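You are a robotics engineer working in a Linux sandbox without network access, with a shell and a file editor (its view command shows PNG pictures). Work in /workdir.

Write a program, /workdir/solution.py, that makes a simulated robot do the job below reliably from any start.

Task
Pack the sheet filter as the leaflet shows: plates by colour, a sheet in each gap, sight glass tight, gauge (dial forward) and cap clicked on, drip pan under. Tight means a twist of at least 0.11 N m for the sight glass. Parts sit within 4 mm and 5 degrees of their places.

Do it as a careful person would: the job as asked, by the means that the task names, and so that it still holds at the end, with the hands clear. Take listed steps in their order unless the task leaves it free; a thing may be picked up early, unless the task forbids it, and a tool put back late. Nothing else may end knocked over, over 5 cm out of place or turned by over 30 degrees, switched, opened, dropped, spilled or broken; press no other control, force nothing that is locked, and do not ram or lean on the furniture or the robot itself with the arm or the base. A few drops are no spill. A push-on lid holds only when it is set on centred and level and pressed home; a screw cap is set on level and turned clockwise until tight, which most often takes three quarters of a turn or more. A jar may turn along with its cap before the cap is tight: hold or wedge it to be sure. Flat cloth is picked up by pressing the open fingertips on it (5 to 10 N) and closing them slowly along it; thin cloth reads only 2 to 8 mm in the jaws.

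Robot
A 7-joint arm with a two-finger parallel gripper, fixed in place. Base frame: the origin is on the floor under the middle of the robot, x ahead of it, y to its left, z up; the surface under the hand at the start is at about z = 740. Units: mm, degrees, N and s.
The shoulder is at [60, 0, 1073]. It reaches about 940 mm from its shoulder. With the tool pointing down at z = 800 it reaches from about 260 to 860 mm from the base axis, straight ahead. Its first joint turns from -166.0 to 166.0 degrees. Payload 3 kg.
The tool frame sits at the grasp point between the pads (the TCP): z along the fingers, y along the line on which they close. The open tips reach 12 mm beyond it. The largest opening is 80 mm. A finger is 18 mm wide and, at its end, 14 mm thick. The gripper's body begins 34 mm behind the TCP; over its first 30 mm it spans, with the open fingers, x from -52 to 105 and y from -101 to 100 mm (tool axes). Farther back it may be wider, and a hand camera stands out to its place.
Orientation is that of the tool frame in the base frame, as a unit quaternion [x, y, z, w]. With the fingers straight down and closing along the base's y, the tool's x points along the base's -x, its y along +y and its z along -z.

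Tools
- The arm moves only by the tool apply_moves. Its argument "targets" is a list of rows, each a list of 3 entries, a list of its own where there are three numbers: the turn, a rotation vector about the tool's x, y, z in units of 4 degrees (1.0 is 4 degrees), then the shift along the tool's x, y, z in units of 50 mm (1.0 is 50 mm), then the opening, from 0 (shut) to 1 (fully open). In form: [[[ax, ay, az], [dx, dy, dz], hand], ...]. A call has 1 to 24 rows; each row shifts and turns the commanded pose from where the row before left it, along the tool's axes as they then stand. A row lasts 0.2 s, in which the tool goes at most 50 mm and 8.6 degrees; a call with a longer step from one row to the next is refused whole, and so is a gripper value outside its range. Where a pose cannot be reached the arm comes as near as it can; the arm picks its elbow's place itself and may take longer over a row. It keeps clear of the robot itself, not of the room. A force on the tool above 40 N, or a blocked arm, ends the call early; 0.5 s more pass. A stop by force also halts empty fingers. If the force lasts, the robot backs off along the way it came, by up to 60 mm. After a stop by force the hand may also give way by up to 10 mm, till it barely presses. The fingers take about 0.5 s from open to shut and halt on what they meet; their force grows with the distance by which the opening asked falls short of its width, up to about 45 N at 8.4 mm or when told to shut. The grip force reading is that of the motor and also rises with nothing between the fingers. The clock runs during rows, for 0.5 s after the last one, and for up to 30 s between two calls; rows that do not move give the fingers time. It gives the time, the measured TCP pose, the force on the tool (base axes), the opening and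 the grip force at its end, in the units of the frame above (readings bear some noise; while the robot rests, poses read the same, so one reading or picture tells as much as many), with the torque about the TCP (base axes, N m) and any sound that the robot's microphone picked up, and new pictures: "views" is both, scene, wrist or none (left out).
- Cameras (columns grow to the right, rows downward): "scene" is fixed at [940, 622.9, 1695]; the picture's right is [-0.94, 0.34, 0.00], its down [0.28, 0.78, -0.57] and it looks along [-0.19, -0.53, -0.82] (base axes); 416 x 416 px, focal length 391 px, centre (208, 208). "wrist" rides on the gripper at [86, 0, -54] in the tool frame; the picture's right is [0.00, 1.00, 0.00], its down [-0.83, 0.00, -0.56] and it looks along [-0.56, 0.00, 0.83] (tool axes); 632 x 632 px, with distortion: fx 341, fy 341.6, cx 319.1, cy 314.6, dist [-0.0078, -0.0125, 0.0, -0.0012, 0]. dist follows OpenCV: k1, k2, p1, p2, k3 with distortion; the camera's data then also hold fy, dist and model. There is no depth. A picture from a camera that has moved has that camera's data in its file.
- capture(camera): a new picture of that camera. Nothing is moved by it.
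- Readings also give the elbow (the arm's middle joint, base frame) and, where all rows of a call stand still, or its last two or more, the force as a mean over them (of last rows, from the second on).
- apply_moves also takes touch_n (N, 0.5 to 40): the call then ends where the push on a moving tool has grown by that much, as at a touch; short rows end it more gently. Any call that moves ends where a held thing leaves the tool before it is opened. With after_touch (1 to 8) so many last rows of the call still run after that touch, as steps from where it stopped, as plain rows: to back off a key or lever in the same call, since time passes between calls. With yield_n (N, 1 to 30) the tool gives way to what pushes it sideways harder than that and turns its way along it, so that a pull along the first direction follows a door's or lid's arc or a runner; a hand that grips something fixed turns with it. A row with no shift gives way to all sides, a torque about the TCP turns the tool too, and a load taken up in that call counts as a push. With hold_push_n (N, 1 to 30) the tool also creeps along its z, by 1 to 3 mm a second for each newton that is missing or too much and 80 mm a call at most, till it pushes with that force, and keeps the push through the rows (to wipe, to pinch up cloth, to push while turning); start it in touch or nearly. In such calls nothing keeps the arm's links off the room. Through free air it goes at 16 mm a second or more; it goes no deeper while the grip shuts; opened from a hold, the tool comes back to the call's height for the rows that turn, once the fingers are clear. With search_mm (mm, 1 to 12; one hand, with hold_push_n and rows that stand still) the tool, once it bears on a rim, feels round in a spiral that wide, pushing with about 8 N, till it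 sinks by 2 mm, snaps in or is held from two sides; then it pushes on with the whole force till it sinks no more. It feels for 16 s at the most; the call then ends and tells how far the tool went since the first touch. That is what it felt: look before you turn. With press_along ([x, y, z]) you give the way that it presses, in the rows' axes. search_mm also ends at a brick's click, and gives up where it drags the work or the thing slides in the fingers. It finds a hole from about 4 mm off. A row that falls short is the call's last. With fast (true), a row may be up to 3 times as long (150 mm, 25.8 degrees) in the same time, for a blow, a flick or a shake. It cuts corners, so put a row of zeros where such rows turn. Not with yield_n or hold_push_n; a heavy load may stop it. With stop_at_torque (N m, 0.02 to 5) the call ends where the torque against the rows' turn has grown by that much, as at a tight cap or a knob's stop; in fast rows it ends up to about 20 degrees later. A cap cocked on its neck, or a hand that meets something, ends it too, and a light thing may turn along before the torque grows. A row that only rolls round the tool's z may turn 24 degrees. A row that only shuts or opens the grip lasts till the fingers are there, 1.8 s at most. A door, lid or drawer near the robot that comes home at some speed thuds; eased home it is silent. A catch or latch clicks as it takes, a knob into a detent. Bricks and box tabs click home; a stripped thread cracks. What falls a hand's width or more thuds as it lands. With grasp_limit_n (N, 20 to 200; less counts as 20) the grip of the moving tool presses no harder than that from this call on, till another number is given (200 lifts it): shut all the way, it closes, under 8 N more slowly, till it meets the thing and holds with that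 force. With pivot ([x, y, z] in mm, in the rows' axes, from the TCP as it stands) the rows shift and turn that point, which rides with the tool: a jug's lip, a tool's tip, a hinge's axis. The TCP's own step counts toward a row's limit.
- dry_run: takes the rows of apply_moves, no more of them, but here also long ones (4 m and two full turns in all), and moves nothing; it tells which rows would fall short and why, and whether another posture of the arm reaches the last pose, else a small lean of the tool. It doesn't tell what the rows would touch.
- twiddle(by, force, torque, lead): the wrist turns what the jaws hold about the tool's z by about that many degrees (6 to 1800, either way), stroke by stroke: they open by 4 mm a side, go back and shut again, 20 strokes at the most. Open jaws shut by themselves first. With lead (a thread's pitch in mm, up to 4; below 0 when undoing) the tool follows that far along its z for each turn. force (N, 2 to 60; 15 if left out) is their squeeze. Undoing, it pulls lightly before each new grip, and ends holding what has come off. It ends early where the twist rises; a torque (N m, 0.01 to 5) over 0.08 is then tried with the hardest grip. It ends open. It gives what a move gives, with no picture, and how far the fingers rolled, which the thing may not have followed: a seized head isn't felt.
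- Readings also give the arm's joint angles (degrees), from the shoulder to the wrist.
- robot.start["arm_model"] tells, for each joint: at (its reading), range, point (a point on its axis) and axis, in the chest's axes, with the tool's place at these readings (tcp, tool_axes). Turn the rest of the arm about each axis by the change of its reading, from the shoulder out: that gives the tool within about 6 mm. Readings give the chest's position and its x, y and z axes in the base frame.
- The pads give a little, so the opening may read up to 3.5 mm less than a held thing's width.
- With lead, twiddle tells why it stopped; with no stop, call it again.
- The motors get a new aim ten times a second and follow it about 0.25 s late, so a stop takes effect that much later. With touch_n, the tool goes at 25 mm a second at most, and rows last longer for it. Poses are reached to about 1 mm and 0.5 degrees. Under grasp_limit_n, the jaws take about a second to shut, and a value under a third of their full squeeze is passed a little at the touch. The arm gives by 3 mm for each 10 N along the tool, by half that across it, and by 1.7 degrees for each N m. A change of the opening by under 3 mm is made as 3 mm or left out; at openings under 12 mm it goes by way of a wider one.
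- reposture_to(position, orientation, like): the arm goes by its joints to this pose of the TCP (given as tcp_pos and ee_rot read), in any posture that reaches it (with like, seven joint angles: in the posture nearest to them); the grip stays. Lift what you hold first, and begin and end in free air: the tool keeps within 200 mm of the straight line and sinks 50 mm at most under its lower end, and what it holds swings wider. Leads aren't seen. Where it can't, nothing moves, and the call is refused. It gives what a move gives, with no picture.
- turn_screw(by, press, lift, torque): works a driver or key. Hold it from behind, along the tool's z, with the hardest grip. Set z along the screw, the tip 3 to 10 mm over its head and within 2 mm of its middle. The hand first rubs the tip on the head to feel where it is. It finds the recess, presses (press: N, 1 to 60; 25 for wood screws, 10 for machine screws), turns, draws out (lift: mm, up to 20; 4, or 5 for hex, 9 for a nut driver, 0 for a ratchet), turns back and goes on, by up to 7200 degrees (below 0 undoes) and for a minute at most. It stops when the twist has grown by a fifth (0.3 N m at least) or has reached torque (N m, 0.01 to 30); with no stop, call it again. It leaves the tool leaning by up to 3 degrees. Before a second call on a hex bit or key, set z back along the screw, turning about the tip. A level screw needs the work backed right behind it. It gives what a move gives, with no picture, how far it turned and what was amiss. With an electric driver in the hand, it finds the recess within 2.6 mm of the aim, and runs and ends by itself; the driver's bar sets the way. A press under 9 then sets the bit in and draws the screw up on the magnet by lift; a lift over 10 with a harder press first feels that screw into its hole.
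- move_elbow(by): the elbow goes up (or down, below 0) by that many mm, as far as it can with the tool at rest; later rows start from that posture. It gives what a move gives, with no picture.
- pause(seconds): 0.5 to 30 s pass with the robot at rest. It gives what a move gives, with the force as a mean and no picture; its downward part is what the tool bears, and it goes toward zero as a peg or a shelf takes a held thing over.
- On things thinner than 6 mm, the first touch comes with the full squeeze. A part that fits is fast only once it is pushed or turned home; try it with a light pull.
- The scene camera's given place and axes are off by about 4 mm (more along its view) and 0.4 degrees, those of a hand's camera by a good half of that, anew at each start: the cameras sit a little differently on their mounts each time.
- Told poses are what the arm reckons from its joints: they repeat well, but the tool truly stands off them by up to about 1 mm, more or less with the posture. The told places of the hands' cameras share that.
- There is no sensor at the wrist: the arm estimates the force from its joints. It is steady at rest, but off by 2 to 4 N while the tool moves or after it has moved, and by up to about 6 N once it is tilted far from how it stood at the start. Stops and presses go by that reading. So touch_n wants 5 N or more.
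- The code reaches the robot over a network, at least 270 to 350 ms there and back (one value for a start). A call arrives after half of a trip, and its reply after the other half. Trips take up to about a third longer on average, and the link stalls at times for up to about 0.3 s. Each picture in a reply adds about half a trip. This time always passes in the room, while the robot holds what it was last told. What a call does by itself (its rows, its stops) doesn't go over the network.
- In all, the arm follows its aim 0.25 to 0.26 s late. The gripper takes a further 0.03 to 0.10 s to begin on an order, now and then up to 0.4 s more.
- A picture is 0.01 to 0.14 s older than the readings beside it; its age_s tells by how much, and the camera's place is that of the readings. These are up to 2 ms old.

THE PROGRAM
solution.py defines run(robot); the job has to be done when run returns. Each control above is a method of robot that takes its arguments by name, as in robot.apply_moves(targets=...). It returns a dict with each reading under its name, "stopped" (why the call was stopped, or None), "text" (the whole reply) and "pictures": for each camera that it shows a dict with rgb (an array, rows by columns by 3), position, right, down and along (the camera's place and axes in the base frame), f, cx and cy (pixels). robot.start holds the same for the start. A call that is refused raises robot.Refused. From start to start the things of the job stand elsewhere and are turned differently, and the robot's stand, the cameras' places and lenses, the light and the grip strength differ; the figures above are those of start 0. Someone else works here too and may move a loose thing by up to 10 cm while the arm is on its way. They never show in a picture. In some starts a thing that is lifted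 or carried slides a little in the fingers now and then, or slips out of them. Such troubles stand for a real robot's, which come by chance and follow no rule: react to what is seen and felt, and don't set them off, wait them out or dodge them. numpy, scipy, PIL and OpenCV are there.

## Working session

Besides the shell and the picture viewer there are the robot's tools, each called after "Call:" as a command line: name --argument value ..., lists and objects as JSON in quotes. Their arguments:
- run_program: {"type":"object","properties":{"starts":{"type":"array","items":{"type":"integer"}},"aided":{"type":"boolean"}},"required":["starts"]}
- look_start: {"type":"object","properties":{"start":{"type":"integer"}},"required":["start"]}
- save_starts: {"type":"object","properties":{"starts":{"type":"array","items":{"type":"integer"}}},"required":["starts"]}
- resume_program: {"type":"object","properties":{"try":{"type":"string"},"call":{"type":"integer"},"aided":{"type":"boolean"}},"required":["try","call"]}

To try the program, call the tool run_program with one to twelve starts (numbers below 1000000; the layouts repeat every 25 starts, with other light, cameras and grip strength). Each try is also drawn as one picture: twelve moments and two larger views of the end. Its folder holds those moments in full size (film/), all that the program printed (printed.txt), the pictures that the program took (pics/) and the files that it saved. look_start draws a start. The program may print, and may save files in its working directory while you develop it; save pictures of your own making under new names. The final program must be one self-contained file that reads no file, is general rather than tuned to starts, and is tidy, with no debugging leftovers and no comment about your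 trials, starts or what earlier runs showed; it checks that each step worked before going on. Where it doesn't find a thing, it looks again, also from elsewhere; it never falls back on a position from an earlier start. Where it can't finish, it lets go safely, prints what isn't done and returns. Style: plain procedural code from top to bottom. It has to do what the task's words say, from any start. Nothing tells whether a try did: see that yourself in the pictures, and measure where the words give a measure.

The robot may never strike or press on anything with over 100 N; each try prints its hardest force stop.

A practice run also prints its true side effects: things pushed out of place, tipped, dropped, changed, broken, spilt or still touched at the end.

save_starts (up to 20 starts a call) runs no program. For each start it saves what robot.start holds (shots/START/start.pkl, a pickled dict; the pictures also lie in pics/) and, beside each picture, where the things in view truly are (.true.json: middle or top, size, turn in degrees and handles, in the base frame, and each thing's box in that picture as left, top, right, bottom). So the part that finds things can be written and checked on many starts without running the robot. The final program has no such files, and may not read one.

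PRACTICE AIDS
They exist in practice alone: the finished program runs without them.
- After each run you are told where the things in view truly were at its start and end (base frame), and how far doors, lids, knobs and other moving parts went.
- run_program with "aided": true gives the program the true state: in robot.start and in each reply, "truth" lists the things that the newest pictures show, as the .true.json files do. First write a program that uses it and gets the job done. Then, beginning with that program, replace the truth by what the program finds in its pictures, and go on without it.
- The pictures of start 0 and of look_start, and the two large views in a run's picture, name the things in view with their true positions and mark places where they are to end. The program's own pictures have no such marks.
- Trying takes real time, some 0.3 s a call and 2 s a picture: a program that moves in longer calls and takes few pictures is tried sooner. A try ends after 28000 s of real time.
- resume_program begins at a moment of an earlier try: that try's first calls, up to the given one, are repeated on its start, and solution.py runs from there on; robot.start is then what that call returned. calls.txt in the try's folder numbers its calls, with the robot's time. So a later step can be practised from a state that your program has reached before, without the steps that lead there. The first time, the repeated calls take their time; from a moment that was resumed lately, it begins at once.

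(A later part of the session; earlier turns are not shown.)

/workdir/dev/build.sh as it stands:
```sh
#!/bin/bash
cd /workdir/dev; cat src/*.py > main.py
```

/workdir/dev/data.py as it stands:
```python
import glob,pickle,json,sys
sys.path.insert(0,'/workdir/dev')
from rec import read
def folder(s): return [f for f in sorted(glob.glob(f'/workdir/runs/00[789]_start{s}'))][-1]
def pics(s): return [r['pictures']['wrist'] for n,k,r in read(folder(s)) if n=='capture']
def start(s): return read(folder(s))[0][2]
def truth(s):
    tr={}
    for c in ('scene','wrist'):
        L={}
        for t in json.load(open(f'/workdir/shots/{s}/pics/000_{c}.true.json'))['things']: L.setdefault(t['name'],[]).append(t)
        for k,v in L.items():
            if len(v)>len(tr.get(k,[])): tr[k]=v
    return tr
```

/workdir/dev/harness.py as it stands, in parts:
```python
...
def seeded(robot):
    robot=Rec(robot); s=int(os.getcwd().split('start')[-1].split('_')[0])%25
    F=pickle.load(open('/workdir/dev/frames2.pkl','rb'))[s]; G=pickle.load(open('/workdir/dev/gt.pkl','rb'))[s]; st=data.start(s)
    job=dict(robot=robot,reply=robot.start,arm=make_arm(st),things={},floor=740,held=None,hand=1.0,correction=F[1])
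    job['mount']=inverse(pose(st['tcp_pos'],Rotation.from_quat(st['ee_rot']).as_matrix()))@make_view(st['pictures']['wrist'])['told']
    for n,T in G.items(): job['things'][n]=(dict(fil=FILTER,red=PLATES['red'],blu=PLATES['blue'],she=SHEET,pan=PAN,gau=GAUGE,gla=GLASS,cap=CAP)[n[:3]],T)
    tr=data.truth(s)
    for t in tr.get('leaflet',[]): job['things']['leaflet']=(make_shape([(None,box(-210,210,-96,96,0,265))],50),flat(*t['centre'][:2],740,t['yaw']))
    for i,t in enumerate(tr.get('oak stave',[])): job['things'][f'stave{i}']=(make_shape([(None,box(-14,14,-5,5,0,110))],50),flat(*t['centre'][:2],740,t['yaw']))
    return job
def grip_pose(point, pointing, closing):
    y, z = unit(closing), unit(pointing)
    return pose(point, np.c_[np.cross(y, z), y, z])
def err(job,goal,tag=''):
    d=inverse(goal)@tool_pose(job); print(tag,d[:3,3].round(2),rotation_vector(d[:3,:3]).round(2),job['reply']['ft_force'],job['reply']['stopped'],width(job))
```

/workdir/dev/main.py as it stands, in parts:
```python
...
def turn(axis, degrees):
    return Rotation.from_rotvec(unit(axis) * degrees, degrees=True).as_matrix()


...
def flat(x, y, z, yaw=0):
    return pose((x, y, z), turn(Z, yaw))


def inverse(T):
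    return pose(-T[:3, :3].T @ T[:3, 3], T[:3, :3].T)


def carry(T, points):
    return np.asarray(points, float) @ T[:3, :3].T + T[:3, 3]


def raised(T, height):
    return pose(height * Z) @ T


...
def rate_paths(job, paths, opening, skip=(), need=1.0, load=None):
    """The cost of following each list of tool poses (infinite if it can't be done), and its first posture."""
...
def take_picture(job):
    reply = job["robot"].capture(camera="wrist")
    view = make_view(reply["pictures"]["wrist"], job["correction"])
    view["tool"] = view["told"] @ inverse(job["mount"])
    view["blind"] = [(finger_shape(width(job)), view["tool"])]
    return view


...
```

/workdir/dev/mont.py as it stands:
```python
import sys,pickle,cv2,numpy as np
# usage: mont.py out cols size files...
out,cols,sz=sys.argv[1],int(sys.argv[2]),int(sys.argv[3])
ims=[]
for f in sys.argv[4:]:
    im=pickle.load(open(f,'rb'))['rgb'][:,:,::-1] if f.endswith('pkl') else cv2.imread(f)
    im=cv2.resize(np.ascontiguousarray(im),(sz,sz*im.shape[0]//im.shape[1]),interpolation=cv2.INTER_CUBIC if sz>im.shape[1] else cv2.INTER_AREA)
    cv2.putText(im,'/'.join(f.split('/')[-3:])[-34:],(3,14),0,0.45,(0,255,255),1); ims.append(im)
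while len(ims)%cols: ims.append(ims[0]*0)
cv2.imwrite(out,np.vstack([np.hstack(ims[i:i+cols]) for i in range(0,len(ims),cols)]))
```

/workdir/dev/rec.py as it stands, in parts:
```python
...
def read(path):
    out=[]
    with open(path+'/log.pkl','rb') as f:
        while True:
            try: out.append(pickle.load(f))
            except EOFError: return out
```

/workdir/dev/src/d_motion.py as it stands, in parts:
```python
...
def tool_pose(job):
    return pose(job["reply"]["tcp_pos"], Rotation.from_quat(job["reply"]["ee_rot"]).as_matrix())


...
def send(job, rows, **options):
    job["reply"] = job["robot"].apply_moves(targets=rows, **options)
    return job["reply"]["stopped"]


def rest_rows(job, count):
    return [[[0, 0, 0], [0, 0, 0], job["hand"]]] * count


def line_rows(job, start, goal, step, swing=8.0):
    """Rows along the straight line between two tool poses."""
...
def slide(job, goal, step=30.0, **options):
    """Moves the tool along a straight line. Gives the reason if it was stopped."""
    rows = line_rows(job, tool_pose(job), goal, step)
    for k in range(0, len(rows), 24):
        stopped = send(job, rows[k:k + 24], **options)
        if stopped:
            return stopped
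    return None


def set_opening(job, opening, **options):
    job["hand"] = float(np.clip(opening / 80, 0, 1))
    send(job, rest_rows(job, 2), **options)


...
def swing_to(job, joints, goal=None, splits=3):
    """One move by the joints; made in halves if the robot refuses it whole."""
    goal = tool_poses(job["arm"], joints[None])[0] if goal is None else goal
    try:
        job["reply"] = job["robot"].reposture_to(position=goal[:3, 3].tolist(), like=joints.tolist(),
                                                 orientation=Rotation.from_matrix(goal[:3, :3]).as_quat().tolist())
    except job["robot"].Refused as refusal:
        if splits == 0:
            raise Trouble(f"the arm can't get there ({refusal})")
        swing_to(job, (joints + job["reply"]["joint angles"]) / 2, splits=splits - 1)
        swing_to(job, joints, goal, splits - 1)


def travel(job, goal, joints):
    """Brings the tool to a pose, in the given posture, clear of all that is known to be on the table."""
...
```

View /workdir/view/a.png

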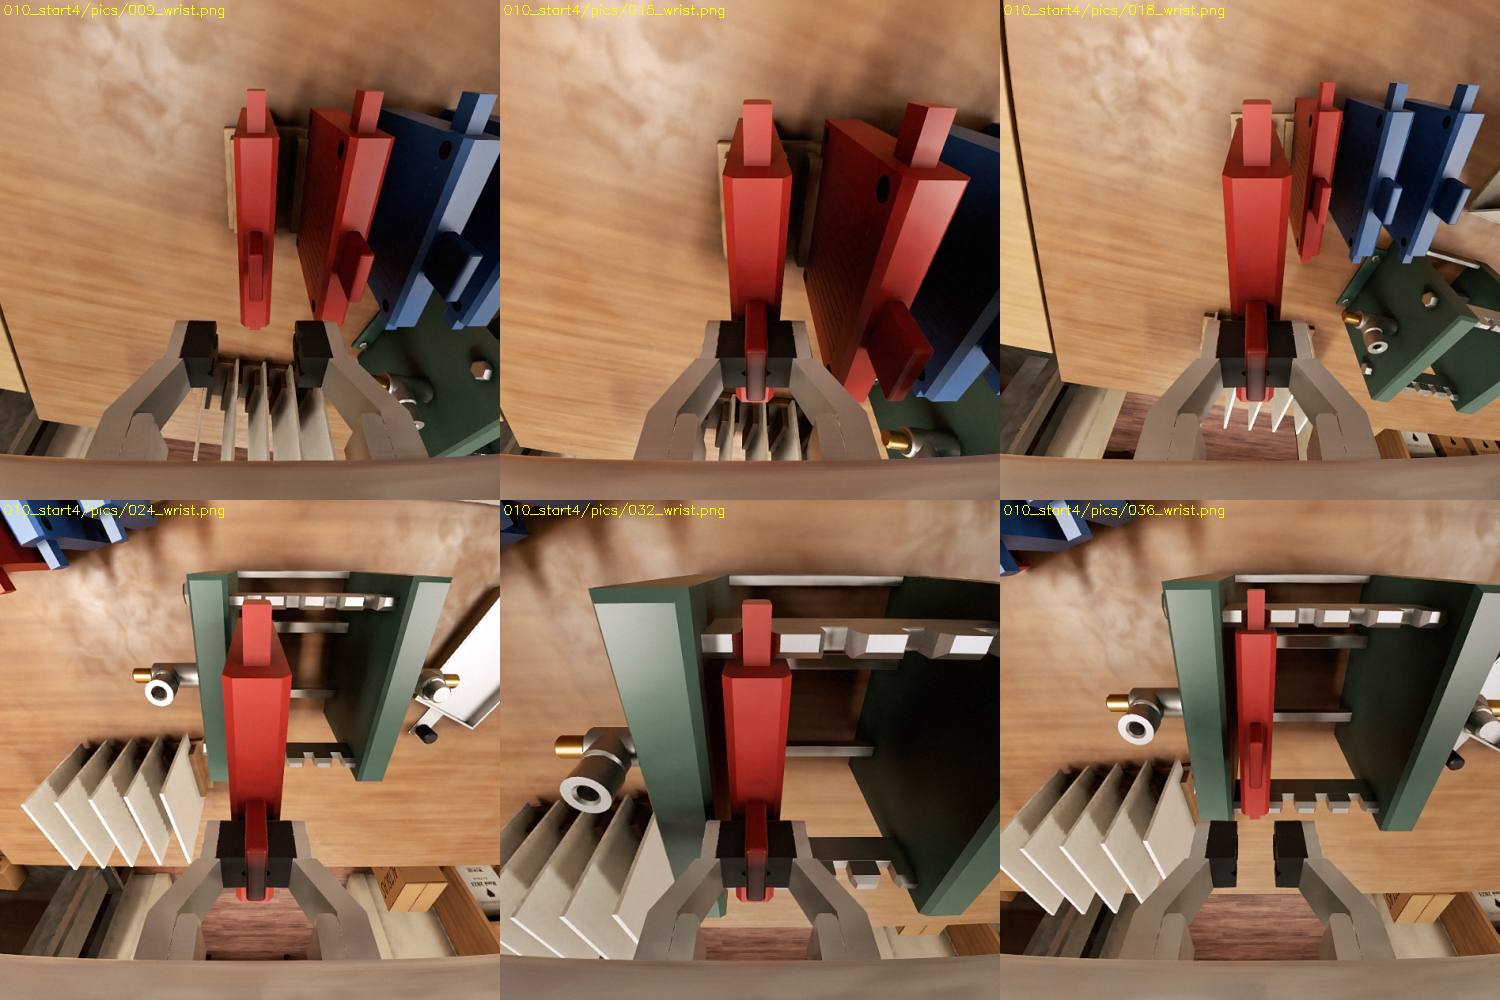

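```bash
cd /workdir; python3 - <<'E'
import re
p='dev/src/d_motion.py'; s=open(p).read()
s=s.replace('''    job["reply"] = job["robot"].apply_moves(targets=rows, **options)
    return job["reply"]["stopped"]
''','''    job["reply"] = job["robot"].apply_moves(targets=rows, **options)
    if job["reply"]["stopped"]:
        job["aim"] = tool_pose(job)
    return job["reply"]["stopped"]
''')
s=s.replace('''    rows = line_rows(job, tool_pose(job), goal, step)
''','''    rows, job["aim"] = line_rows(job, job["aim"], goal, step), goal
''')
s=s.replace('''orientation=Rotation.from_matrix(goal[:3, :3]).as_quat().tolist())
''','''orientation=Rotation.from_matrix(goal[:3, :3]).as_quat().tolist())
        job["aim"] = tool_pose(job) if job["reply"]["stopped"] else goal
''')
open(p,'w').write(s)
p='dev/harness.py'; s=open(p).read()
s=s.replace("    for n,T in G.items()","    job['aim']=tool_pose(job)\n    for n,T in G.items()")
open(p,'w').write(s)
E
dev/build.sh
cat > solution.py <<'E'
import sys; sys.path.insert(0,'/workdir/dev')
from harness import *
def carry_to(job,name,grips,goal,wide,lift,above):
    shape,T=job['things'].pop(name)
    c1,j1=rate_paths(job,[[raised(T,h)@g for h in (50,0,lift)] for g in grips],wide,need=.2)
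    c2,j2=rate_paths(job,[[raised(goal,h)@g for h in (above,0)] for g in grips],14,need=0.2)
    k=np.argmin(c1+c2); g=grips[k]; print(name,(c1+c2).round())
    set_opening(job,wide); travel(job,raised(T,50)@g,j1[k]); take_picture(job)
    slide(job,T@g,10); set_opening(job,0); err(job,T@g,'shut')
    slide(job,raised(T,lift)@g,15); job['held']=(shape,inverse(g))
    travel(job,raised(goal,above)@g,j2[k]); take_picture(job); job['held']=None; job['things'][name]=(shape,goal)
    return g
def run(robot):
    job=seeded(robot); F=job['things']['filter'][1]; robot=job['robot']
    for name,x in (('red0',-39),):
        goal=F@flat(x,0,40); g=carry_to(job,name,[grip_pose((0,0,118),-Z,s*X) for s in (1,-1)],goal,30,130,115)
        slide(job,raised(goal,-3)@g,5,touch_n=8); set_opening(job,14); slide(job,raised(goal,60)@g,15)
    goal=F@flat(-52,0,40); g=carry_to(job,'sheet0',[grip_pose((0,y,118),-Z,s*X) for s in (1,-1) for y in (28,-28)],goal,24,130,115)
    slide(job,raised(goal,-3)@g,5,touch_n=8); err(job,goal@g,'in'); set_opening(job,13); slide(job,raised(goal,60)@g,15); take_picture(job)
    goal=F@flat(-114,0,116); g=carry_to(job,'gauge',[grip_pose((0,0,57),-Z,s*Y) for s in (1,-1)],goal,45,60,30)
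    slide(job,raised(goal,-6)@g,3,touch_n=6); err(job,goal@g,'in')
    for f in (10,15,20,25): send(job,rest_rows(job,6),hold_push_n=f); err(job,goal@g,f'push{f}')
    take_picture(job); job['aim']=tool_pose(job); slide(job,raised(job['aim'],8),1,touch_n=6); err(job,goal@g,'pull')
    set_opening(job,45); slide(job,raised(goal,60)@g,15); take_picture(job)
    goal=F@flat(114,0,109); g=carry_to(job,'glass',[grip_pose((0,0,62),-Z,turn(Z,a)@X) for a in range(0,360,30)],goal,50,40,35)
    slide(job,raised(goal,-6)@g,3,touch_n=6); err(job,goal@g,'in'); take_picture(job)
    for i in range(2):
        job['reply']=robot.twiddle(by=720,force=15,torque=0.15,lead=1.5); err(job,goal@g,'twiddle'); print(job['reply']['text'][:400]); take_picture(job)
    job['hand']=1; job['aim']=tool_pose(job); slide(job,raised(job['aim'],60),15); take_picture(job)
E
```

```text
(no output)
```

Call:
run_program --starts '[4]'

```text
start 4: the program ran to its end; ended at 180 s after 61 calls; force stops 0; side effects: none; picture: runs/011_start4/film.png
truly, at the start (base frame, mm): inlet plate middle [460.0, -162.0, 813.0], turned 107.0 degrees; outlet plate middle [431.0, -66.0, 813.0], turned 107.0 degrees; inlet plate middle [446.0, -114.0, 813.0], turned 107.0 degrees; outlet plate middle [417.0, -18.0, 813.0], turned 107.0 degrees; filter sheet middle [771.0, -141.0, 810.0], turned 96.0 degrees; filter sheet middle [767.0, -104.0, 810.0], turned 96.0 degrees; filter sheet middle [763.0, -66.0, 810.0], turned 96.0 degrees; filter sheet middle [759.0, -28.0, 810.0], turned 96.0 degrees; filter sheet middle [754.0, 10.0, 810.0], turned 96.0 degrees; drip pan middle [618.0, 364.0, 755.0], turned 65.0 degrees; pressure gauge middle [647.0, 499.0, 790.0], turned 86.0 degrees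; sight glass middle [570.0, 505.0, 787.0], turned 86.0 degrees; vent cap middle [490.0, 527.0, 757.0], turned 29.0 degrees; plate holder middle [439.0, -90.0, 753.0], turned 107.0 degrees; sheet holder middle [763.0, -66.0, 757.0], turned 96.0 degrees
truly, at the end (base frame, mm): inlet plate middle [589.0, 95.0, 843.0], turned 90.0 degrees; outlet plate middle [431.0, -66.0, 813.0], turned 107.0 degrees; inlet plate middle [446.0, -114.0, 813.0], turned 107.0 degrees; outlet plate middle [417.0, -18.0, 813.0], turned 107.0 degrees; filter sheet middle [589.0, 83.0, 840.0], turned 90.0 degrees; filter sheet middle [767.0, -104.0, 810.0], turned 96.0 degrees; filter sheet middle [763.0, -66.0, 810.0], turned 96.0 degrees; filter sheet middle [759.0, -28.0, 810.0], turned 96.0 degrees; filter sheet middle [754.0, 10.0, 810.0], turned 96.0 degrees; drip pan middle [618.0, 364.0, 755.0], turned 65.0 degrees; pressure gauge middle [588.0, 21.0, 895.0], turned 90.0 degrees; sight glass middle [590.0, 249.0, 891.0], turned 97.0 degrees; vent cap middle [490.0, 527.0, 757.0], turned 29.0 degrees; leaflet middle [353.0, 332.0, 873.0], turned 89.0 degrees; fittings board middle [575.0, 504.0, 752.0], turned 86.0 degrees; oak stave middle [552.0, 631.0, 800.0], turned 90.0 degrees
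-0.12] [0.1, 1.5, 1.8] None 6.8
sheet0 [36. 36. 65. 62.]
shut [-0.69 -0.07  0.  ] [0.11 0.12 0.1 ] [-0.3, -0.5, 0.6] None 3.3
in [-0.85 -0.08  0.3 ] [-0.11  0.    0.06] [0.6, -1.2, 1.1] stopped in row 24: the force on the tool changed by as much as was asked; the commanded pose now lies on the row's line, as far along as the tool got 3.3
gauge [11. inf]
shut [-0.3   0.29 -0.7 ] [-0.08  0.08 -0.04] [-0.8, 1.0, 0.0] None 21.8
in [-0.15 -0.02 -8.6 ] [0.08 0.08 0.27] [-3.0, 0.6, -0.3] stopped in row 10: the force on the tool changed by as much as was asked; the commanded pose now lies on the row's line, as far along as the tool got 21.8
push10 [-0.25  0.08 -1.4 ] [0.08 0.08 0.27] [-5.4, -0.4, 9.3] None 21.8
push15 [-0.25 -0.02 -1.3 ] [0.08 0.08 0.27] [-6.7, -0.5, 13.5] None 21.8
push20 [-0.25 -0.22 -1.2 ] [0.08 0.08 0.27] [-9.0, -0.5, 20.0] None 21.8
push25 [-0.05  0.38 -0.4 ] [0.32 0.16 0.27] [-10.5, -1.1, 24.3] None 21.8
pull [-0.05  0.38 -0.4 ] [0.24 0.08 0.27] [-1.3, -0.8, 0.9] stopped in row 2: the force on the tool changed by as much as was asked; the commanded pose now lies on the row's line, as far along as the tool got 21.8
glass [ 8.  8.  7.  6.  7.  8.  8.  9. inf inf 36.  8.]
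shut [-0.01  0.12 -0.5 ] [ 0.    0.   -0.15] [-0.8, -0.1, 1.7] None 31.2
in [-0.55 -1.09 -7.8 ] [ 0.49 -0.16  0.02] [4.4, 2.8, -1.2] stopped in row 11: the force on the tool changed by as much as was asked; the commanded pose now lies on the row's line, as far along as the tool got 31.2
twiddle [-0.15 -1.49 -6.  ] [   0.25   -0.76 -179.73] [-1.7, 1.0, 1.2] None 48.4
t: 140.5
tcp_pos: [590.1, 248.8, 917.0]
ee_rot: [0.709, 0.705, -0.002, -0.004]
ft_force: [-1.7, 1.0, 1.2]
mean force: [-1.58, 0.87, 1.09]
wrist_torque: [-0.25, -0.14, -0.08]
grip_width: 48.4
grasp_force: 0.1
joint angles: [48.7, 19.7, -24.3, 118.6, 11.9, 44.4, 107.3]
elbow: [203.0, 110.9, 1345.0]
chest position: [-0.1, 0.1, 1072.9]
chest axes: [[1.0, 0.0, 0.0], [0.0, 1.0, 0.0], [0.0, 0.0, 1.0]]
fi
twiddle [-0.35 -1.29 -4.5 ] [ -0.87   0.29 116.07] [-0.6, 0.3, -0.5] the twist at the wrist rose to the torque asked for 49.1
t: 177.3
tcp_pos: [589.9, 249.0, 915.5]
ee_rot: [0.226, 0.974, 0.003, -0.006]
ft_force: [-0.6, 0.3, -0.5]
mean force: [-0.77, 0.37, -0.5]
wrist_torque: [-0.05, -0.08, -0.1]
grip_width: 49.1
grasp_force: 0.0
joint angles: [44.0, 19.2, -19.5, 118.8, 10.1, 43.7, 44.2]
elbow: [206.9, 103.0, 1346.0]
chest position: [-0.1, 0.1, 1072.9]
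chest axes: [[1.0, 0.0, 0.0], [0.0, 1.0, 0.0], [0.0, 0.0, 1.0]]
fing
```

```bash
cd /workdir; tail -38 runs/011_start4/log.txt | cut -c1-420; python3 dev/mont.py view/a.png 4 400 $(ls runs/011_start4/pics/0*_wrist.png | tail -12)
```

```text
  [24] 47.6 apply n5  [558.9, 82.8, 958.1] F [-0.9, -0.1, 0.6] w 13.2 0.1 q [0, 2, 9, 134, 0, 44, 10]
  [25] capture wrist
  [26] 49.6 apply n2  [559.1, 82.8, 958.0] F [-0.9, -0.2, 0.4] w 45.3 0.1 q [0, 2, 9, 134, 0, 44, 10] mean force: [-0.87, -0.11, 0.47]
  [27] 52.6 repos n0  [647.8, 499.5, 859.7] F [-0.2, -0.6, 2.0] w 45.3 0.1 q [40, 56, 1, 63, -1, 61, -45]
  [28] capture wrist
  [29] 55.1 apply n6  [647.5, 499.2, 809.6] F [-0.7, 0.6, 0.0] w 45.3 0.2 q [40, 61, 1, 62, -1, 57, -45]
  [30] 56.5 apply n2  [647.4, 499.3, 809.7] F [-0.8, 1.0, 0.0] w 21.8 32.0 q [40, 61, 1, 62, -1, 57, -45] mean force: [-0.93, 0.76, 0.12]
  [31] 58.3 apply n5  [647.3, 498.9, 869.0] F [-0.4, -0.7, -0.2] w 21.8 32.0 q [39, 55, 2, 64, -2, 62, -45]
  [32] 61.4 repos n0  [601.3, 21.0, 1017.8] F [-1.3, 0.0, -0.3] w 21.8 32.0 q [7, -1, -5, 130, 0, 43, -88]
  [33] 62.7 repos n0  [588.5, 20.9, 943.5] F [-0.7, 0.0, 1.2] w 21.8 32.4 q [7, 7, -5, 130, 1, 42, -88]
  [34] capture wrist
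  [35] 65.9 apply n13 {'touch_n': 6} [588.4, 20.8, 921.6] F [-3.0, 0.6, -0.3] w 21.8 32.6 q [2, 9, 1, 131, 0, 40, -87] stopped in row 10: the force on the tool changed by as much as was asked; the commanded pose now lies on the row's line, as far along as the tool got
  [36] 67.9 apply n6 {'hold_push_n': 10} [588.3, 20.9, 914.4] F [-5.4, -0.4, 9.3] w 21.8 31.9 q [2, 10, 1, 131, 0, 39, -87] mean force: [-4.59, -0.31, 6.64]
  [37] 69.9 apply n6 {'hold_push_n': 15} [588.4, 20.9, 914.3] F [-6.7, -0.5, 13.5] w 21.8 32.1 q [2, 10, 1, 131, 0, 39, -87] mean force: [-6.74, -0.47, 13.37]
  [38] 71.9 apply n6 {'hold_push_n': 20} [588.6, 20.9, 914.2] F [-9.0, -0.5, 20.0] w 21.8 31.5 q [2, 10, 1, 131, 0, 39, -87] mean force: [-8.52, -0.48, 18.95]
  [39] 73.9 apply n6 {'hold_push_n': 25} [588.0, 20.7, 913.4] F [-10.5, -1.1, 24.3] w 21.8 32.0 q [2, 10, 1, 131, 0, 38, -87] mean force: [-10.94, -1.19, 23.23] heard: snap
  [40] capture wrist
  [41] 75.7 apply n9 {'touch_n': 6} [588.0, 20.7, 913.4] F [-1.3, -0.8, 0.9] w 21.8 31.8 q [1, 10, 1, 132, 0, 38, -87] stopped in row 2: the force on the tool changed by as much as was asked; the commanded pose now lies on the row's line, as far along as the tool got
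  [42] 77.0 apply n2  [588.0, 20.7, 913.4] F [-0.8, -0.9, 0.2] w 44.9 0.1 q [1, 10, 1, 132, 0, 38, -87] mean force: [-0.87, -0.83, 0.41]
  [43] 78.7 apply n4  [588.2, 20.7, 973.0] F [-0.7, 0.8, 0.7] w 44.9 0.1 q [1, 4, 1, 129, 0, 47, -88]
  [44] capture wrist
  [45] 80.4 apply n2  [588.4, 20.7, 972.9] F [-0.8, 0.5, 0.9] w 49.7 0.1 q [1, 4, 1, 129, 0, 47, -88] mean force: [-0.81, 0.67, 0.95]
  [46] 83.4 repos n0  [571.6, 504.6, 860.9] F [-0.7, 0.3, 0.2] w 49.7 0.0 q [44, 44, 1, 84, -1, 51, -41]
  [47] capture wrist
  [48] 86.7 apply n6  [570.6, 505.0, 810.4] F [-0.8, 0.0, 1.4] w 49.7 0.1 q [43, 49, 2, 84, -2, 47, -41]
  [49] 88.1 apply n2  [570.6, 505.0, 810.5] F [-0.8, -0.1, 1.7] w 31.2 32.5 q [43, 49, 2, 84, -2, 47, -41] mean force: [-0.86, -0.08, 1.81]
  [50] 89.5 apply n3  [570.7, 504.6, 849.5] F [-1.7, 1.5, -1.3] w 31.2 31.9 q [43, 45, 2, 85, -2, 50, -41]
  [51] 91.9 repos n0  [613.7, 388.0, 998.6] F [-1.8, -0.7, -0.3] w 31.2 31.4 q [34, 22, 2, 102, -2, 49, -52]
  [52] 93.4 repos n0  [588.8, 249.0, 945.3] F [-0.9, 0.2, -1.0] w 31.2 31.6 q [25, 15, 0, 119, 0, 46, -65]
  [53] capture wrist
  [54] 97.0 apply n14 {'touch_n': 6} [589.7, 249.2, 918.8] F [4.4, 2.8, -1.2] w 31.2 32.0 q [25, 17, 0, 120, 0, 42, -65] stopped in row 11: the force on the tool changed by as much as was asked; the commanded pose now lies on the row's line, as far along as the tool got
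  [55] capture wrist
  [56] 140.5 twidd n0 {'by': 720, 'force': 15, 'torque': 0.15, 'lead': 1.5} [590.1, 248.8, 917.0] F [-1.7, 1.0, 1.2] w 48.4 0.1 q [49, 20, -24, 119, 12, 44, 107] mean force: [-1.58, 0.87, 1.09] fingers rolled: 720.0 strokes: 5
  [57] capture wrist
  [58] 177.3 twidd n0 {'by': 720, 'force': 15, 'torque': 0.15, 'lead': 1.5} [589.9, 249.0, 915.5] F [-0.6, 0.3, -0.5] w 49.1 0.0 q [44, 19, -20, 119, 10, 44, 44] mean force: [-0.77, 0.37, -0.5] fingers rolled: 332.0 strokes: 4 stopped: the twist at the wrist rose to the torque asked for
  [59] capture wrist
  [60] 179.6 apply n5  [589.4, 248.7, 975.2] F [-0.3, -1.6, 1.0] w 80.1 0.1 q [45, 13, -20, 117, 7, 51, 46]
  [61] capture wrist
```

View /workdir/view/a.png

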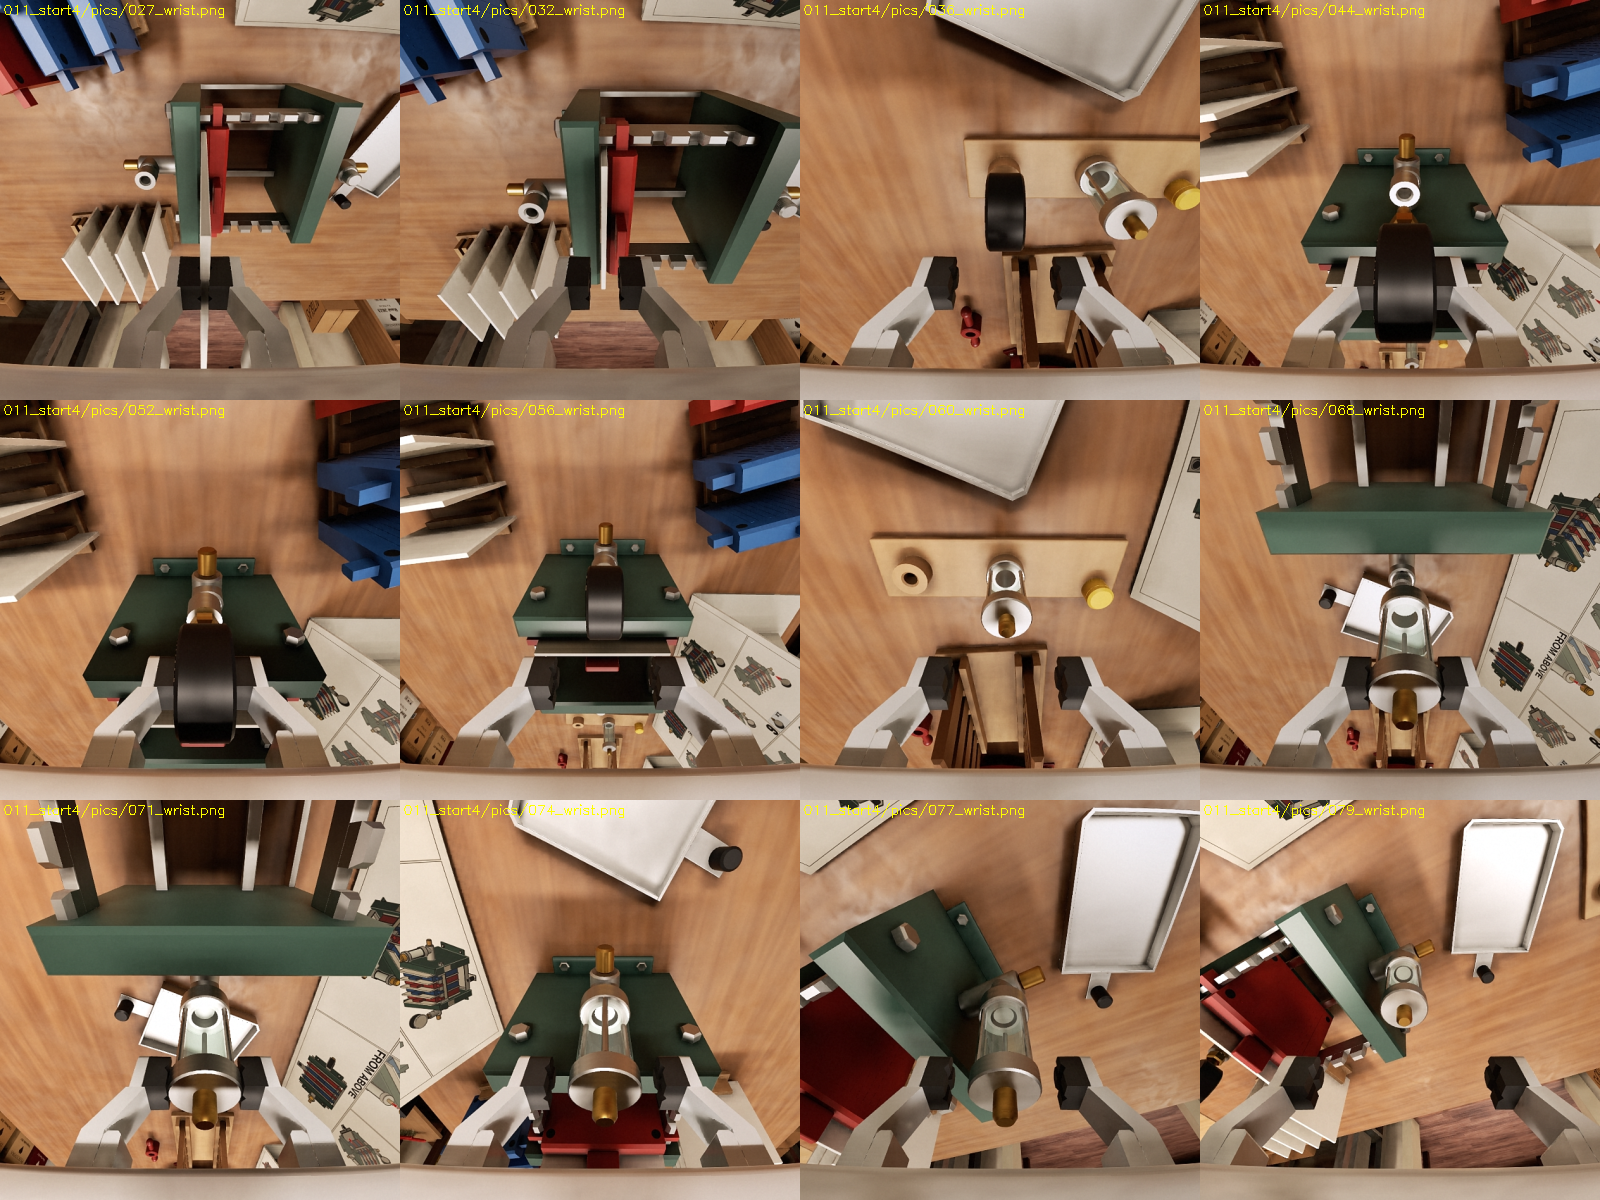

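View /workdir/runs/011_start4/film.png

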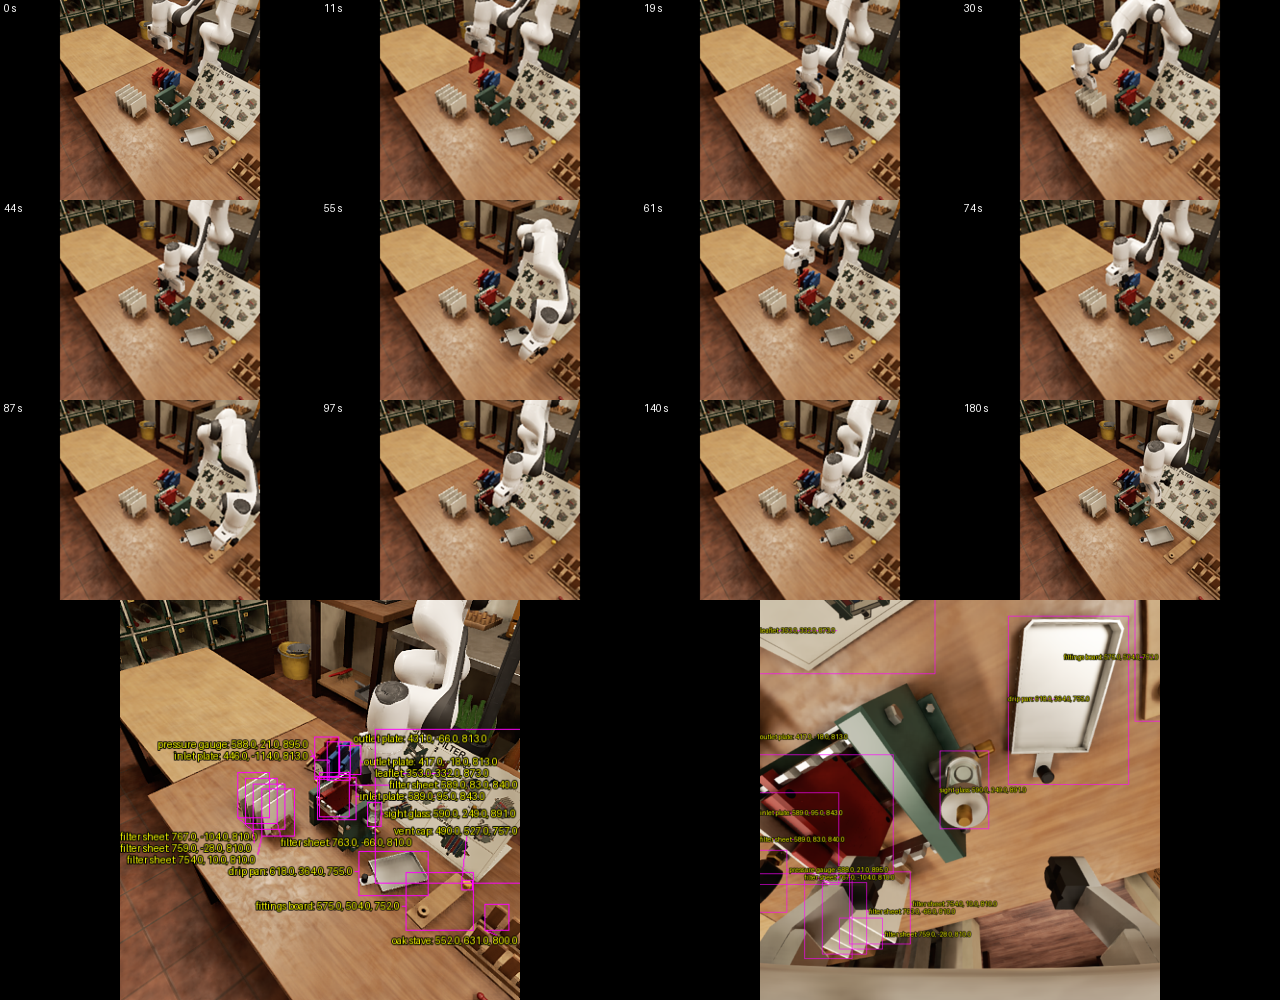

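```bash
cd /workdir; ls runs/011_start4/film; sed -n 50,62p runs/011_start4/calls.txt | cut -c1-200
```

```text
00_0s.png
01_11s.png
02_19s.png
03_30s.png
04_44s.png
05_55s.png
06_61s.png
07_74s.png
08_87s.png
09_97s.png
10_140s.png
11_180s.png
50 89.5 s apply_moves
51 91.9 s reposture_to
52 93.4 s reposture_to
53 93.7 s capture
54 97.0 s apply_moves
55 97.2 s capture
56 140.5 s twiddle
57 140.8 s capture
58 177.3 s twiddle
59 177.6 s capture
60 179.6 s apply_moves
61 179.9 s capture
```

```bash
cd /workdir; cat > solution.py <<'E'
import sys; sys.path.insert(0,'/workdir/dev')
from harness import *
def run(robot):
    robot.start.setdefault('joint angles',[0]*7)
    R=robot; r=R.apply_moves(targets=[[[0,0,0],[0,0,0],0]]); R.start=r
    job=seeded(R); job['hand']=0; F=job['things']['filter'][1]; robot=job['robot']; del job['things']['glass']
    goal=F@flat(114,0,109); out=open('o.txt','w')
    def show(t):
        r=job['reply']; p=carry(inverse(goal),r['tcp_pos'])-(0,0,62); print(t,p.round(1),'q7',r['joint angles'][6],r['ft_force'],r['wrist_torque'],r['stopped'] and r['stopped'][:40],r.get('heard',''),file=out,flush=True)
    def roll(a,n): return [[[0,0,a/4],[0,0,0],job['hand']]]*n
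    send(job,roll(-20,6)); job['aim']=tool_pose(job); show('back')
    for i in range(3): send(job,roll(5,2)); show('free')
    job['aim']=tool_pose(job); P=job['aim'].copy(); P[:3,3]=carry(goal,(0,0,62+17)); slide(job,P,5); show('above')
    send(job,rest_rows(job,6),hold_push_n=5); show('push')
    send(job,rest_rows(job,6),hold_push_n=8); show('push')
    done=0
    for stroke in range(6):
        while job['reply']['joint angles'][6]<75:
            send(job,roll(12,2),hold_push_n=5); done+=24; show(done)
            if abs(job['reply']['wrist_torque'][2])>1.0 or 'crack' in job['reply']['text']: break
        else:
            set_opening(job,44); send(job,roll(-22,12)); set_opening(job,0); show('regrip'); continue
        break
    print(job['reply'].keys())
    set_opening(job,50); job['aim']=tool_pose(job); slide(job,raised(job['aim'],60),15); take_picture(job)
E
```

```text
(no output)
```

Call:
resume_program --try "011_start4" --call 53

```text
start 4: the program ran to its end; ended at 231 s after 94 calls; force stops 0; side effects: none; picture: runs/012_start4/film.png
truly, at the start (base frame, mm): inlet plate middle [460.0, -162.0, 813.0], turned 107.0 degrees; outlet plate middle [431.0, -66.0, 813.0], turned 107.0 degrees; inlet plate middle [446.0, -114.0, 813.0], turned 107.0 degrees; outlet plate middle [417.0, -18.0, 813.0], turned 107.0 degrees; filter sheet middle [771.0, -141.0, 810.0], turned 96.0 degrees; filter sheet middle [767.0, -104.0, 810.0], turned 96.0 degrees; filter sheet middle [763.0, -66.0, 810.0], turned 96.0 degrees; filter sheet middle [759.0, -28.0, 810.0], turned 96.0 degrees; filter sheet middle [754.0, 10.0, 810.0], turned 96.0 degrees; drip pan middle [618.0, 364.0, 755.0], turned 65.0 degrees; pressure gauge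 middle [647.0, 499.0, 790.0], turned 86.0 degrees; sight glass middle [570.0, 505.0, 787.0], turned 86.0 degrees; vent cap middle [490.0, 527.0, 757.0], turned 29.0 degrees; plate holder middle [439.0, -90.0, 753.0], turned 107.0 degrees; sheet holder middle [763.0, -66.0, 757.0], turned 96.0 degrees
truly, at the end (base frame, mm): inlet plate middle [589.0, 95.0, 843.0], turned 90.0 degrees; outlet plate middle [431.0, -66.0, 813.0], turned 107.0 degrees; inlet plate middle [446.0, -114.0, 813.0], turned 107.0 degrees; outlet plate middle [417.0, -18.0, 813.0], turned 107.0 degrees; filter sheet middle [589.0, 83.0, 840.0], turned 90.0 degrees; filter sheet middle [767.0, -104.0, 810.0], turned 96.0 degrees; filter sheet middle [763.0, -66.0, 810.0], turned 96.0 degrees; filter sheet middle [759.0, -28.0, 810.0], turned 96.0 degrees; filter sheet middle [754.0, 10.0, 810.0], turned 96.0 degrees; drip pan middle [618.0, 364.0, 755.0], turned 65.0 degrees; pressure gauge middle [588.0, 21.0, 895.0], turned 90.0 degrees; sight glass middle [590.0, 249.0, 891.0], turned 180.0 degrees; vent cap middle [490.0, 527.0, 757.0], turned 29.0 degrees; leaflet middle [353.0, 332.0, 873.0], turned 89.0 degrees; fittings board middle [575.0, 504.0, 752.0], turned 86.0 degrees; sheet holder middle [763.0, -66.0, 757.0], turned 96.0 degrees
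dict_keys(['stopped', 'text', 't', 'tcp_pos', 'ee_rot', 'ft_force', 'mean force', 'wrist_torque', 'grip_width', 'grasp_force', 'joint angles', 'elbow', "joints allow a turn about the tool's z of", 'chest position', 'chest axes', 'pictures'])
```

```bash
cd /workdir; ls -d runs/012*; cat runs/012*/o.txt
```

```text
runs/012_start4
back [ 0.7  0.5 34.8] q7 -180.2 [-1.9, 0.3, -0.3] [-0.15, -0.14, 0.01] None 
free [-0.5 -0.4 35. ] q7 -171.4 [-0.1, 0.1, 0.0] [-0.02, 0.03, 0.11] None 
free [-0.5 -0.4 35.4] q7 -161.7 [-1.3, 0.9, -0.9] [-0.11, -0.12, -0.04] None 
free [-0.2 -0.4 35.3] q7 -151.9 [-1.6, -0.1, -1.7] [0.04, -0.08, -0.04] None 
above [-0.5  0.  16.1] q7 -151.5 [-1.1, 0.9, 0.3] [-0.19, -0.09, 0.02] None 
push [-0.2 -0.3 12.2] q7 -151.4 [0.3, 1.6, 1.6] [-0.08, -0.13, -0.11] None 
push [ 0.4 -0.4  8.6] q7 -151.3 [0.5, 2.3, 7.7] [-0.14, 0.12, 0.02] None 
24 [ 0.8 -0.5  8.5] q7 -127.8 [0.1, 2.9, 2.1] [-0.19, -0.13, -0.02] None 
48 [ 0.9 -0.8  8.2] q7 -104.6 [2.5, 4.9, 4.4] [-0.21, 0.08, 0.06] None 
72 [ 1.1 -1.2  8.1] q7 -81.8 [4.5, 5.5, 2.0] [-0.24, 0.07, -0.02] None 
96 [ 1.2 -1.5  8. ] q7 -58.6 [3.6, 3.7, 3.0] [-0.08, -0.08, 0.06] None 
120 [ 1.1 -1.9  7.9] q7 -35.2 [3.9, 2.3, 5.6] [-0.05, -0.22, -0.09] None 
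144 [ 0.9 -2.1  7.8] q7 -12.3 [5.6, 3.3, 2.0] [-0.19, 0.06, -0.02] None 
168 [ 0.6 -2.2  7.7] q7 10.9 [5.2, 3.1, 2.8] [-0.28, -0.3, -0.07] None 
192 [ 0.1 -2.2  7.6] q7 33.7 [6.2, 2.4, 2.6] [-0.4, -0.06, -0.02] None 
216 [-0.2 -2.   7.5] q7 57.0 [4.4, 2.4, 4.4] [-0.37, -0.18, 0.06] None 
240 [-0.4 -1.8  7.4] q7 79.9 [1.8, 0.5, 7.7] [-0.38, -0.02, -0.02] None 
regrip [-0.3  0.3  4.9] q7 -172.4 [-0.7, 0.2, 4.8] [-0.06, -0.03, 0.0] None 
264 [0.3 0.4 5. ] q7 -149.1 [-2.9, 0.4, 4.4] [-0.18, -0.11, -0.06] None 
288 [0.8 0.2 4.9] q7 -126.0 [1.3, 2.9, 3.2] [-0.08, -0.2, 0.03] None 
312 [ 1.3 -0.2  4.8] q7 -103.1 [2.4, 3.3, 3.9] [0.11, -0.18, -0.08] None 
336 [ 1.7 -0.9  4.5] q7 -80.2 [3.9, 3.9, 4.6] [-0.11, 0.06, -0.08] None 
360 [ 2.1 -1.4  4.6] q7 -57.1 [4.8, 6.0, 4.4] [-0.17, -0.16, 0.02] None 
384 [ 1.7 -2.1  4.5] q7 -33.8 [7.6, 3.8, 3.0] [-0.01, -0.09, -0.13] None 
408 [ 1.2 -2.6  4.4] q7 -11.0 [7.0, 6.1, 6.1] [-0.15, -0.14, 0.01] None 
432 [ 0.8 -3.   4.4] q7 12.4 [8.5, 3.7, 4.7] [-0.35, -0.14, 0.03] None 
456 [-0.1 -2.7  4.5] q7 35.3 [5.8, 1.2, 5.9] [-0.31, -0.02, 0.09] None 
480 [-0.7 -2.7  4.2] q7 58.3 [8.3, 1.6, 2.8] [-0.38, 0.05, 0.02] None 
504 [-1.1 -2.2  4.1] q7 81.3 [5.2, -0.3, 6.5] [-0.25, 0.11, -0.14] None 
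regrip [-0.7  0.4  0.8] q7 -170.6 [-1.1, 1.7, 0.6] [-0.47, -0.16, -0.15] None 
528 [0.3 0.2 0.7] q7 -148.0 [-3.2, -0.2, 4.1] [-0.06, -0.23, -0.09] None 
552 [1.  0.2 0.7] q7 -125.1 [-0.4, 1.9, 5.5] [-0.05, 0.02, -0.07] None 
576 [ 1.6 -0.2  0.6] q7 -102.1 [-1.2, 3.5, 3.3] [-0.08, -0.03, 0.01] None 
600 [ 1.9 -0.8  0.3] q7 -79.4 [1.0, 4.8, 5.0] [-0.18, 0.2, -0.03] None 
624 [ 2.2 -1.3  0.3] q7 -56.7 [6.6, 6.0, 3.1] [-0.18, 0.21, -0.06] None 
648 [ 1.7 -2.2  0.4] q7 -33.6 [4.4, 5.5, 5.4] [-0.04, -0.04, -0.14] None 
672 [ 1.2 -2.7  0.3] q7 -10.6 [5.5, 3.8, 5.0] [-0.14, -0.06, 0.07] None 
696 [ 0.7 -3.2 -0.1] q7 12.9 [7.6, 0.9, 5.2] [0.0, 0.07, 0.0] None 
720 [-0.1 -3.1  0.1] q7 35.7 [6.8, -0.4, 5.5] [-0.35, -0.13, -0.03] None 
744 [-0.8 -2.7 -0.2] q7 58.5 [9.5, 0.9, 2.9] [-0.28, 0.46, -0.02] None 
768 [-1.2 -2.3  0. ] q7 81.4 [3.1, -1.7, 7.7] [-0.19, -0.02, -0.06] None 
regrip [-0.7  0.4 -3.9] q7 -170.0 [-1.0, -0.9, 1.1] [-0.18, -0.11, -0.12] None 
792 [ 0.1  0.5 -4. ] q7 -147.0 [-2.6, -1.2, 5.9] [0.18, -0.27, -0.1] None 
816 [ 0.9  0.4 -4.3] q7 -124.4 [1.0, 3.2, 1.3] [0.06, -0.18, -0.08] None 
840 [ 1.6 -0.1 -4.1] q7 -101.2 [0.9, 3.9, 3.3] [0.17, -0.35, -0.12] None 
864 [ 2.  -0.8 -4.2] q7 -78.2 [2.3, 4.2, 4.9] [-0.31, 0.12, 0.0] None 
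888 [ 2.1 -1.5 -4.6] q7 -55.3 [7.7, 6.8, 2.3] [-0.14, -0.02, 0.09] None 
912 [ 1.9 -2.1 -4.6] q7 -32.6 [6.7, 5.0, 4.5] [-0.04, -0.02, 0.1] None 
936 [ 1.1 -2.8 -4.7] q7 -9.9 [4.2, 4.8, 4.5] [-0.45, -0.15, -0.1] None 
960 [ 0.7 -3.1 -4.7] q7 13.3 [7.9, 5.8, 4.2] [-0.48, -0.12, 0.01] None 
984 [ 0.1 -3.3 -4.8] q7 36.1 [9.5, 3.5, 4.7] [-0.28, -0.14, -0.15] None 
1008 [-0.8 -2.9 -4.8] q7 58.7 [6.5, 1.5, 4.4] [-0.53, 0.11, 0.04] None 
1032 [-1.2 -2.3 -5. ] q7 81.9 [5.2, -1.3, 5.6] [-0.2, 0.18, -0.13] None 
regrip [-0.6  0.4 -8.6] q7 -168.3 [1.1, 0.5, 0.6] [0.01, 0.23, -0.21] None 
1056 [ 0.2  0.6 -9. ] q7 -145.9 [-0.7, 0.7, 5.3] [-0.2, 0.01, -0.15] None 
1080 [ 0.8  0.2 -8.8] q7 -123.6 [-2.1, 2.7, 4.8] [-0.07, -0.26, 0.25] None 
1104 [ 3.1  1.2 -9. ] q7 -100.9 [-0.1, 6.9, 2.5] [-0.2, -0.01, 0.62] None 
1128 [ 4.1 -0.3 -9.1] q7 -77.6 [1.7, 10.2, 5.1] [-0.26, 0.01, -0.09] None 
1152 [ 3.5 -1.9 -9.3] q7 -55.3 [7.3, 8.5, 2.6] [-0.24, 0.19, 0.15] None 
1176 [ 2.1 -2.5 -9.5] q7 -33.0 [5.7, 4.1, 5.7] [-0.1, -0.1, 0.41] None 
1200 [ 0.9 -2.  -9.6] q7 -9.6 [4.0, 2.7, 4.6] [-0.2, 0.09, -0.04] None 
1224 [ 0.1 -0.7 -9.6] q7 12.9 [1.2, 1.2, 3.3] [-0.13, -0.33, 0.16] None 
1248 [ 0.5 -0.3 -9.9] q7 35.5 [1.4, 3.8, 4.3] [-0.31, -0.07, 0.46] None 
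1272 [ 1.5  0.  -9.9] q7 59.3 [-1.0, 3.0, 4.5] [-0.06, 0.01, -0.16] None 
1296 [  3.7   0.6 -10.3] q7 81.5 [1.5, 9.1, 2.6] [-0.18, -0.11, 0.16] None 
regrip [ -0.7   0.4 -12.3] q7 -166.7 [-1.3, -0.1, 1.8] [0.05, -0.05, 0.09] None 
1320 [  0.3   2.2 -12.4] q7 -144.1 [-5.0, -1.0, 6.2] [0.0, -0.03, -0.09] None 
1344 [  1.8   1.8 -12.6] q7 -121.9 [-6.2, 2.1, 4.5] [0.04, -0.11, 0.31] None 
1368 [  5.3   3.5 -12.5] q7 -99.7 [-5.2, 10.3, 2.1] [-0.21, -0.02, 0.41] None 
1392 [  9.7   1.9 -12.7] q7 -76.7 [-0.8, 21.0, 2.4] [-0.06, -0.05, -0.16] None 
1416 [ 10.   -2.4 -12.7] q7 -54.4 [9.1, 22.7, 0.9] [-0.02, -0.2, 0.41] None 
1440 [  5.2  -4.5 -13.9] q7 -31.4 [10.5, 12.6, 6.1] [0.09, 0.06, 0.13] None 
1464 [  2.2  -3.9 -14.4] q7 -8.5 [9.1, 5.4, 4.2] [0.03, -0.19, -0.11] None 
1488 [  0.8  -2.4 -14.8] q7 14.0 [6.0, 4.0, 7.5] [-0.29, -0.04, 0.18] None 
1512 [  0.4  -0.5 -14.6] q7 36.5 [2.1, 1.6, 4.9] [-0.3, 0.01, 0.38] None 
1536 [  1.2  -0.1 -14.6] q7 59.5 [-2.9, 3.6, 4.9] [-0.1, 0.07, 0.01] None 
1560 [  2.2  -0.2 -14.5] q7 82.3 [0.0, 6.2, 4.0] [-0.1, 0.03, 0.25] None 
regrip [ -0.7   0.5 -14.9] q7 -165.6 [-4.0, -1.0, 6.9] [-0.22, -0.07, 0.03] None 
```

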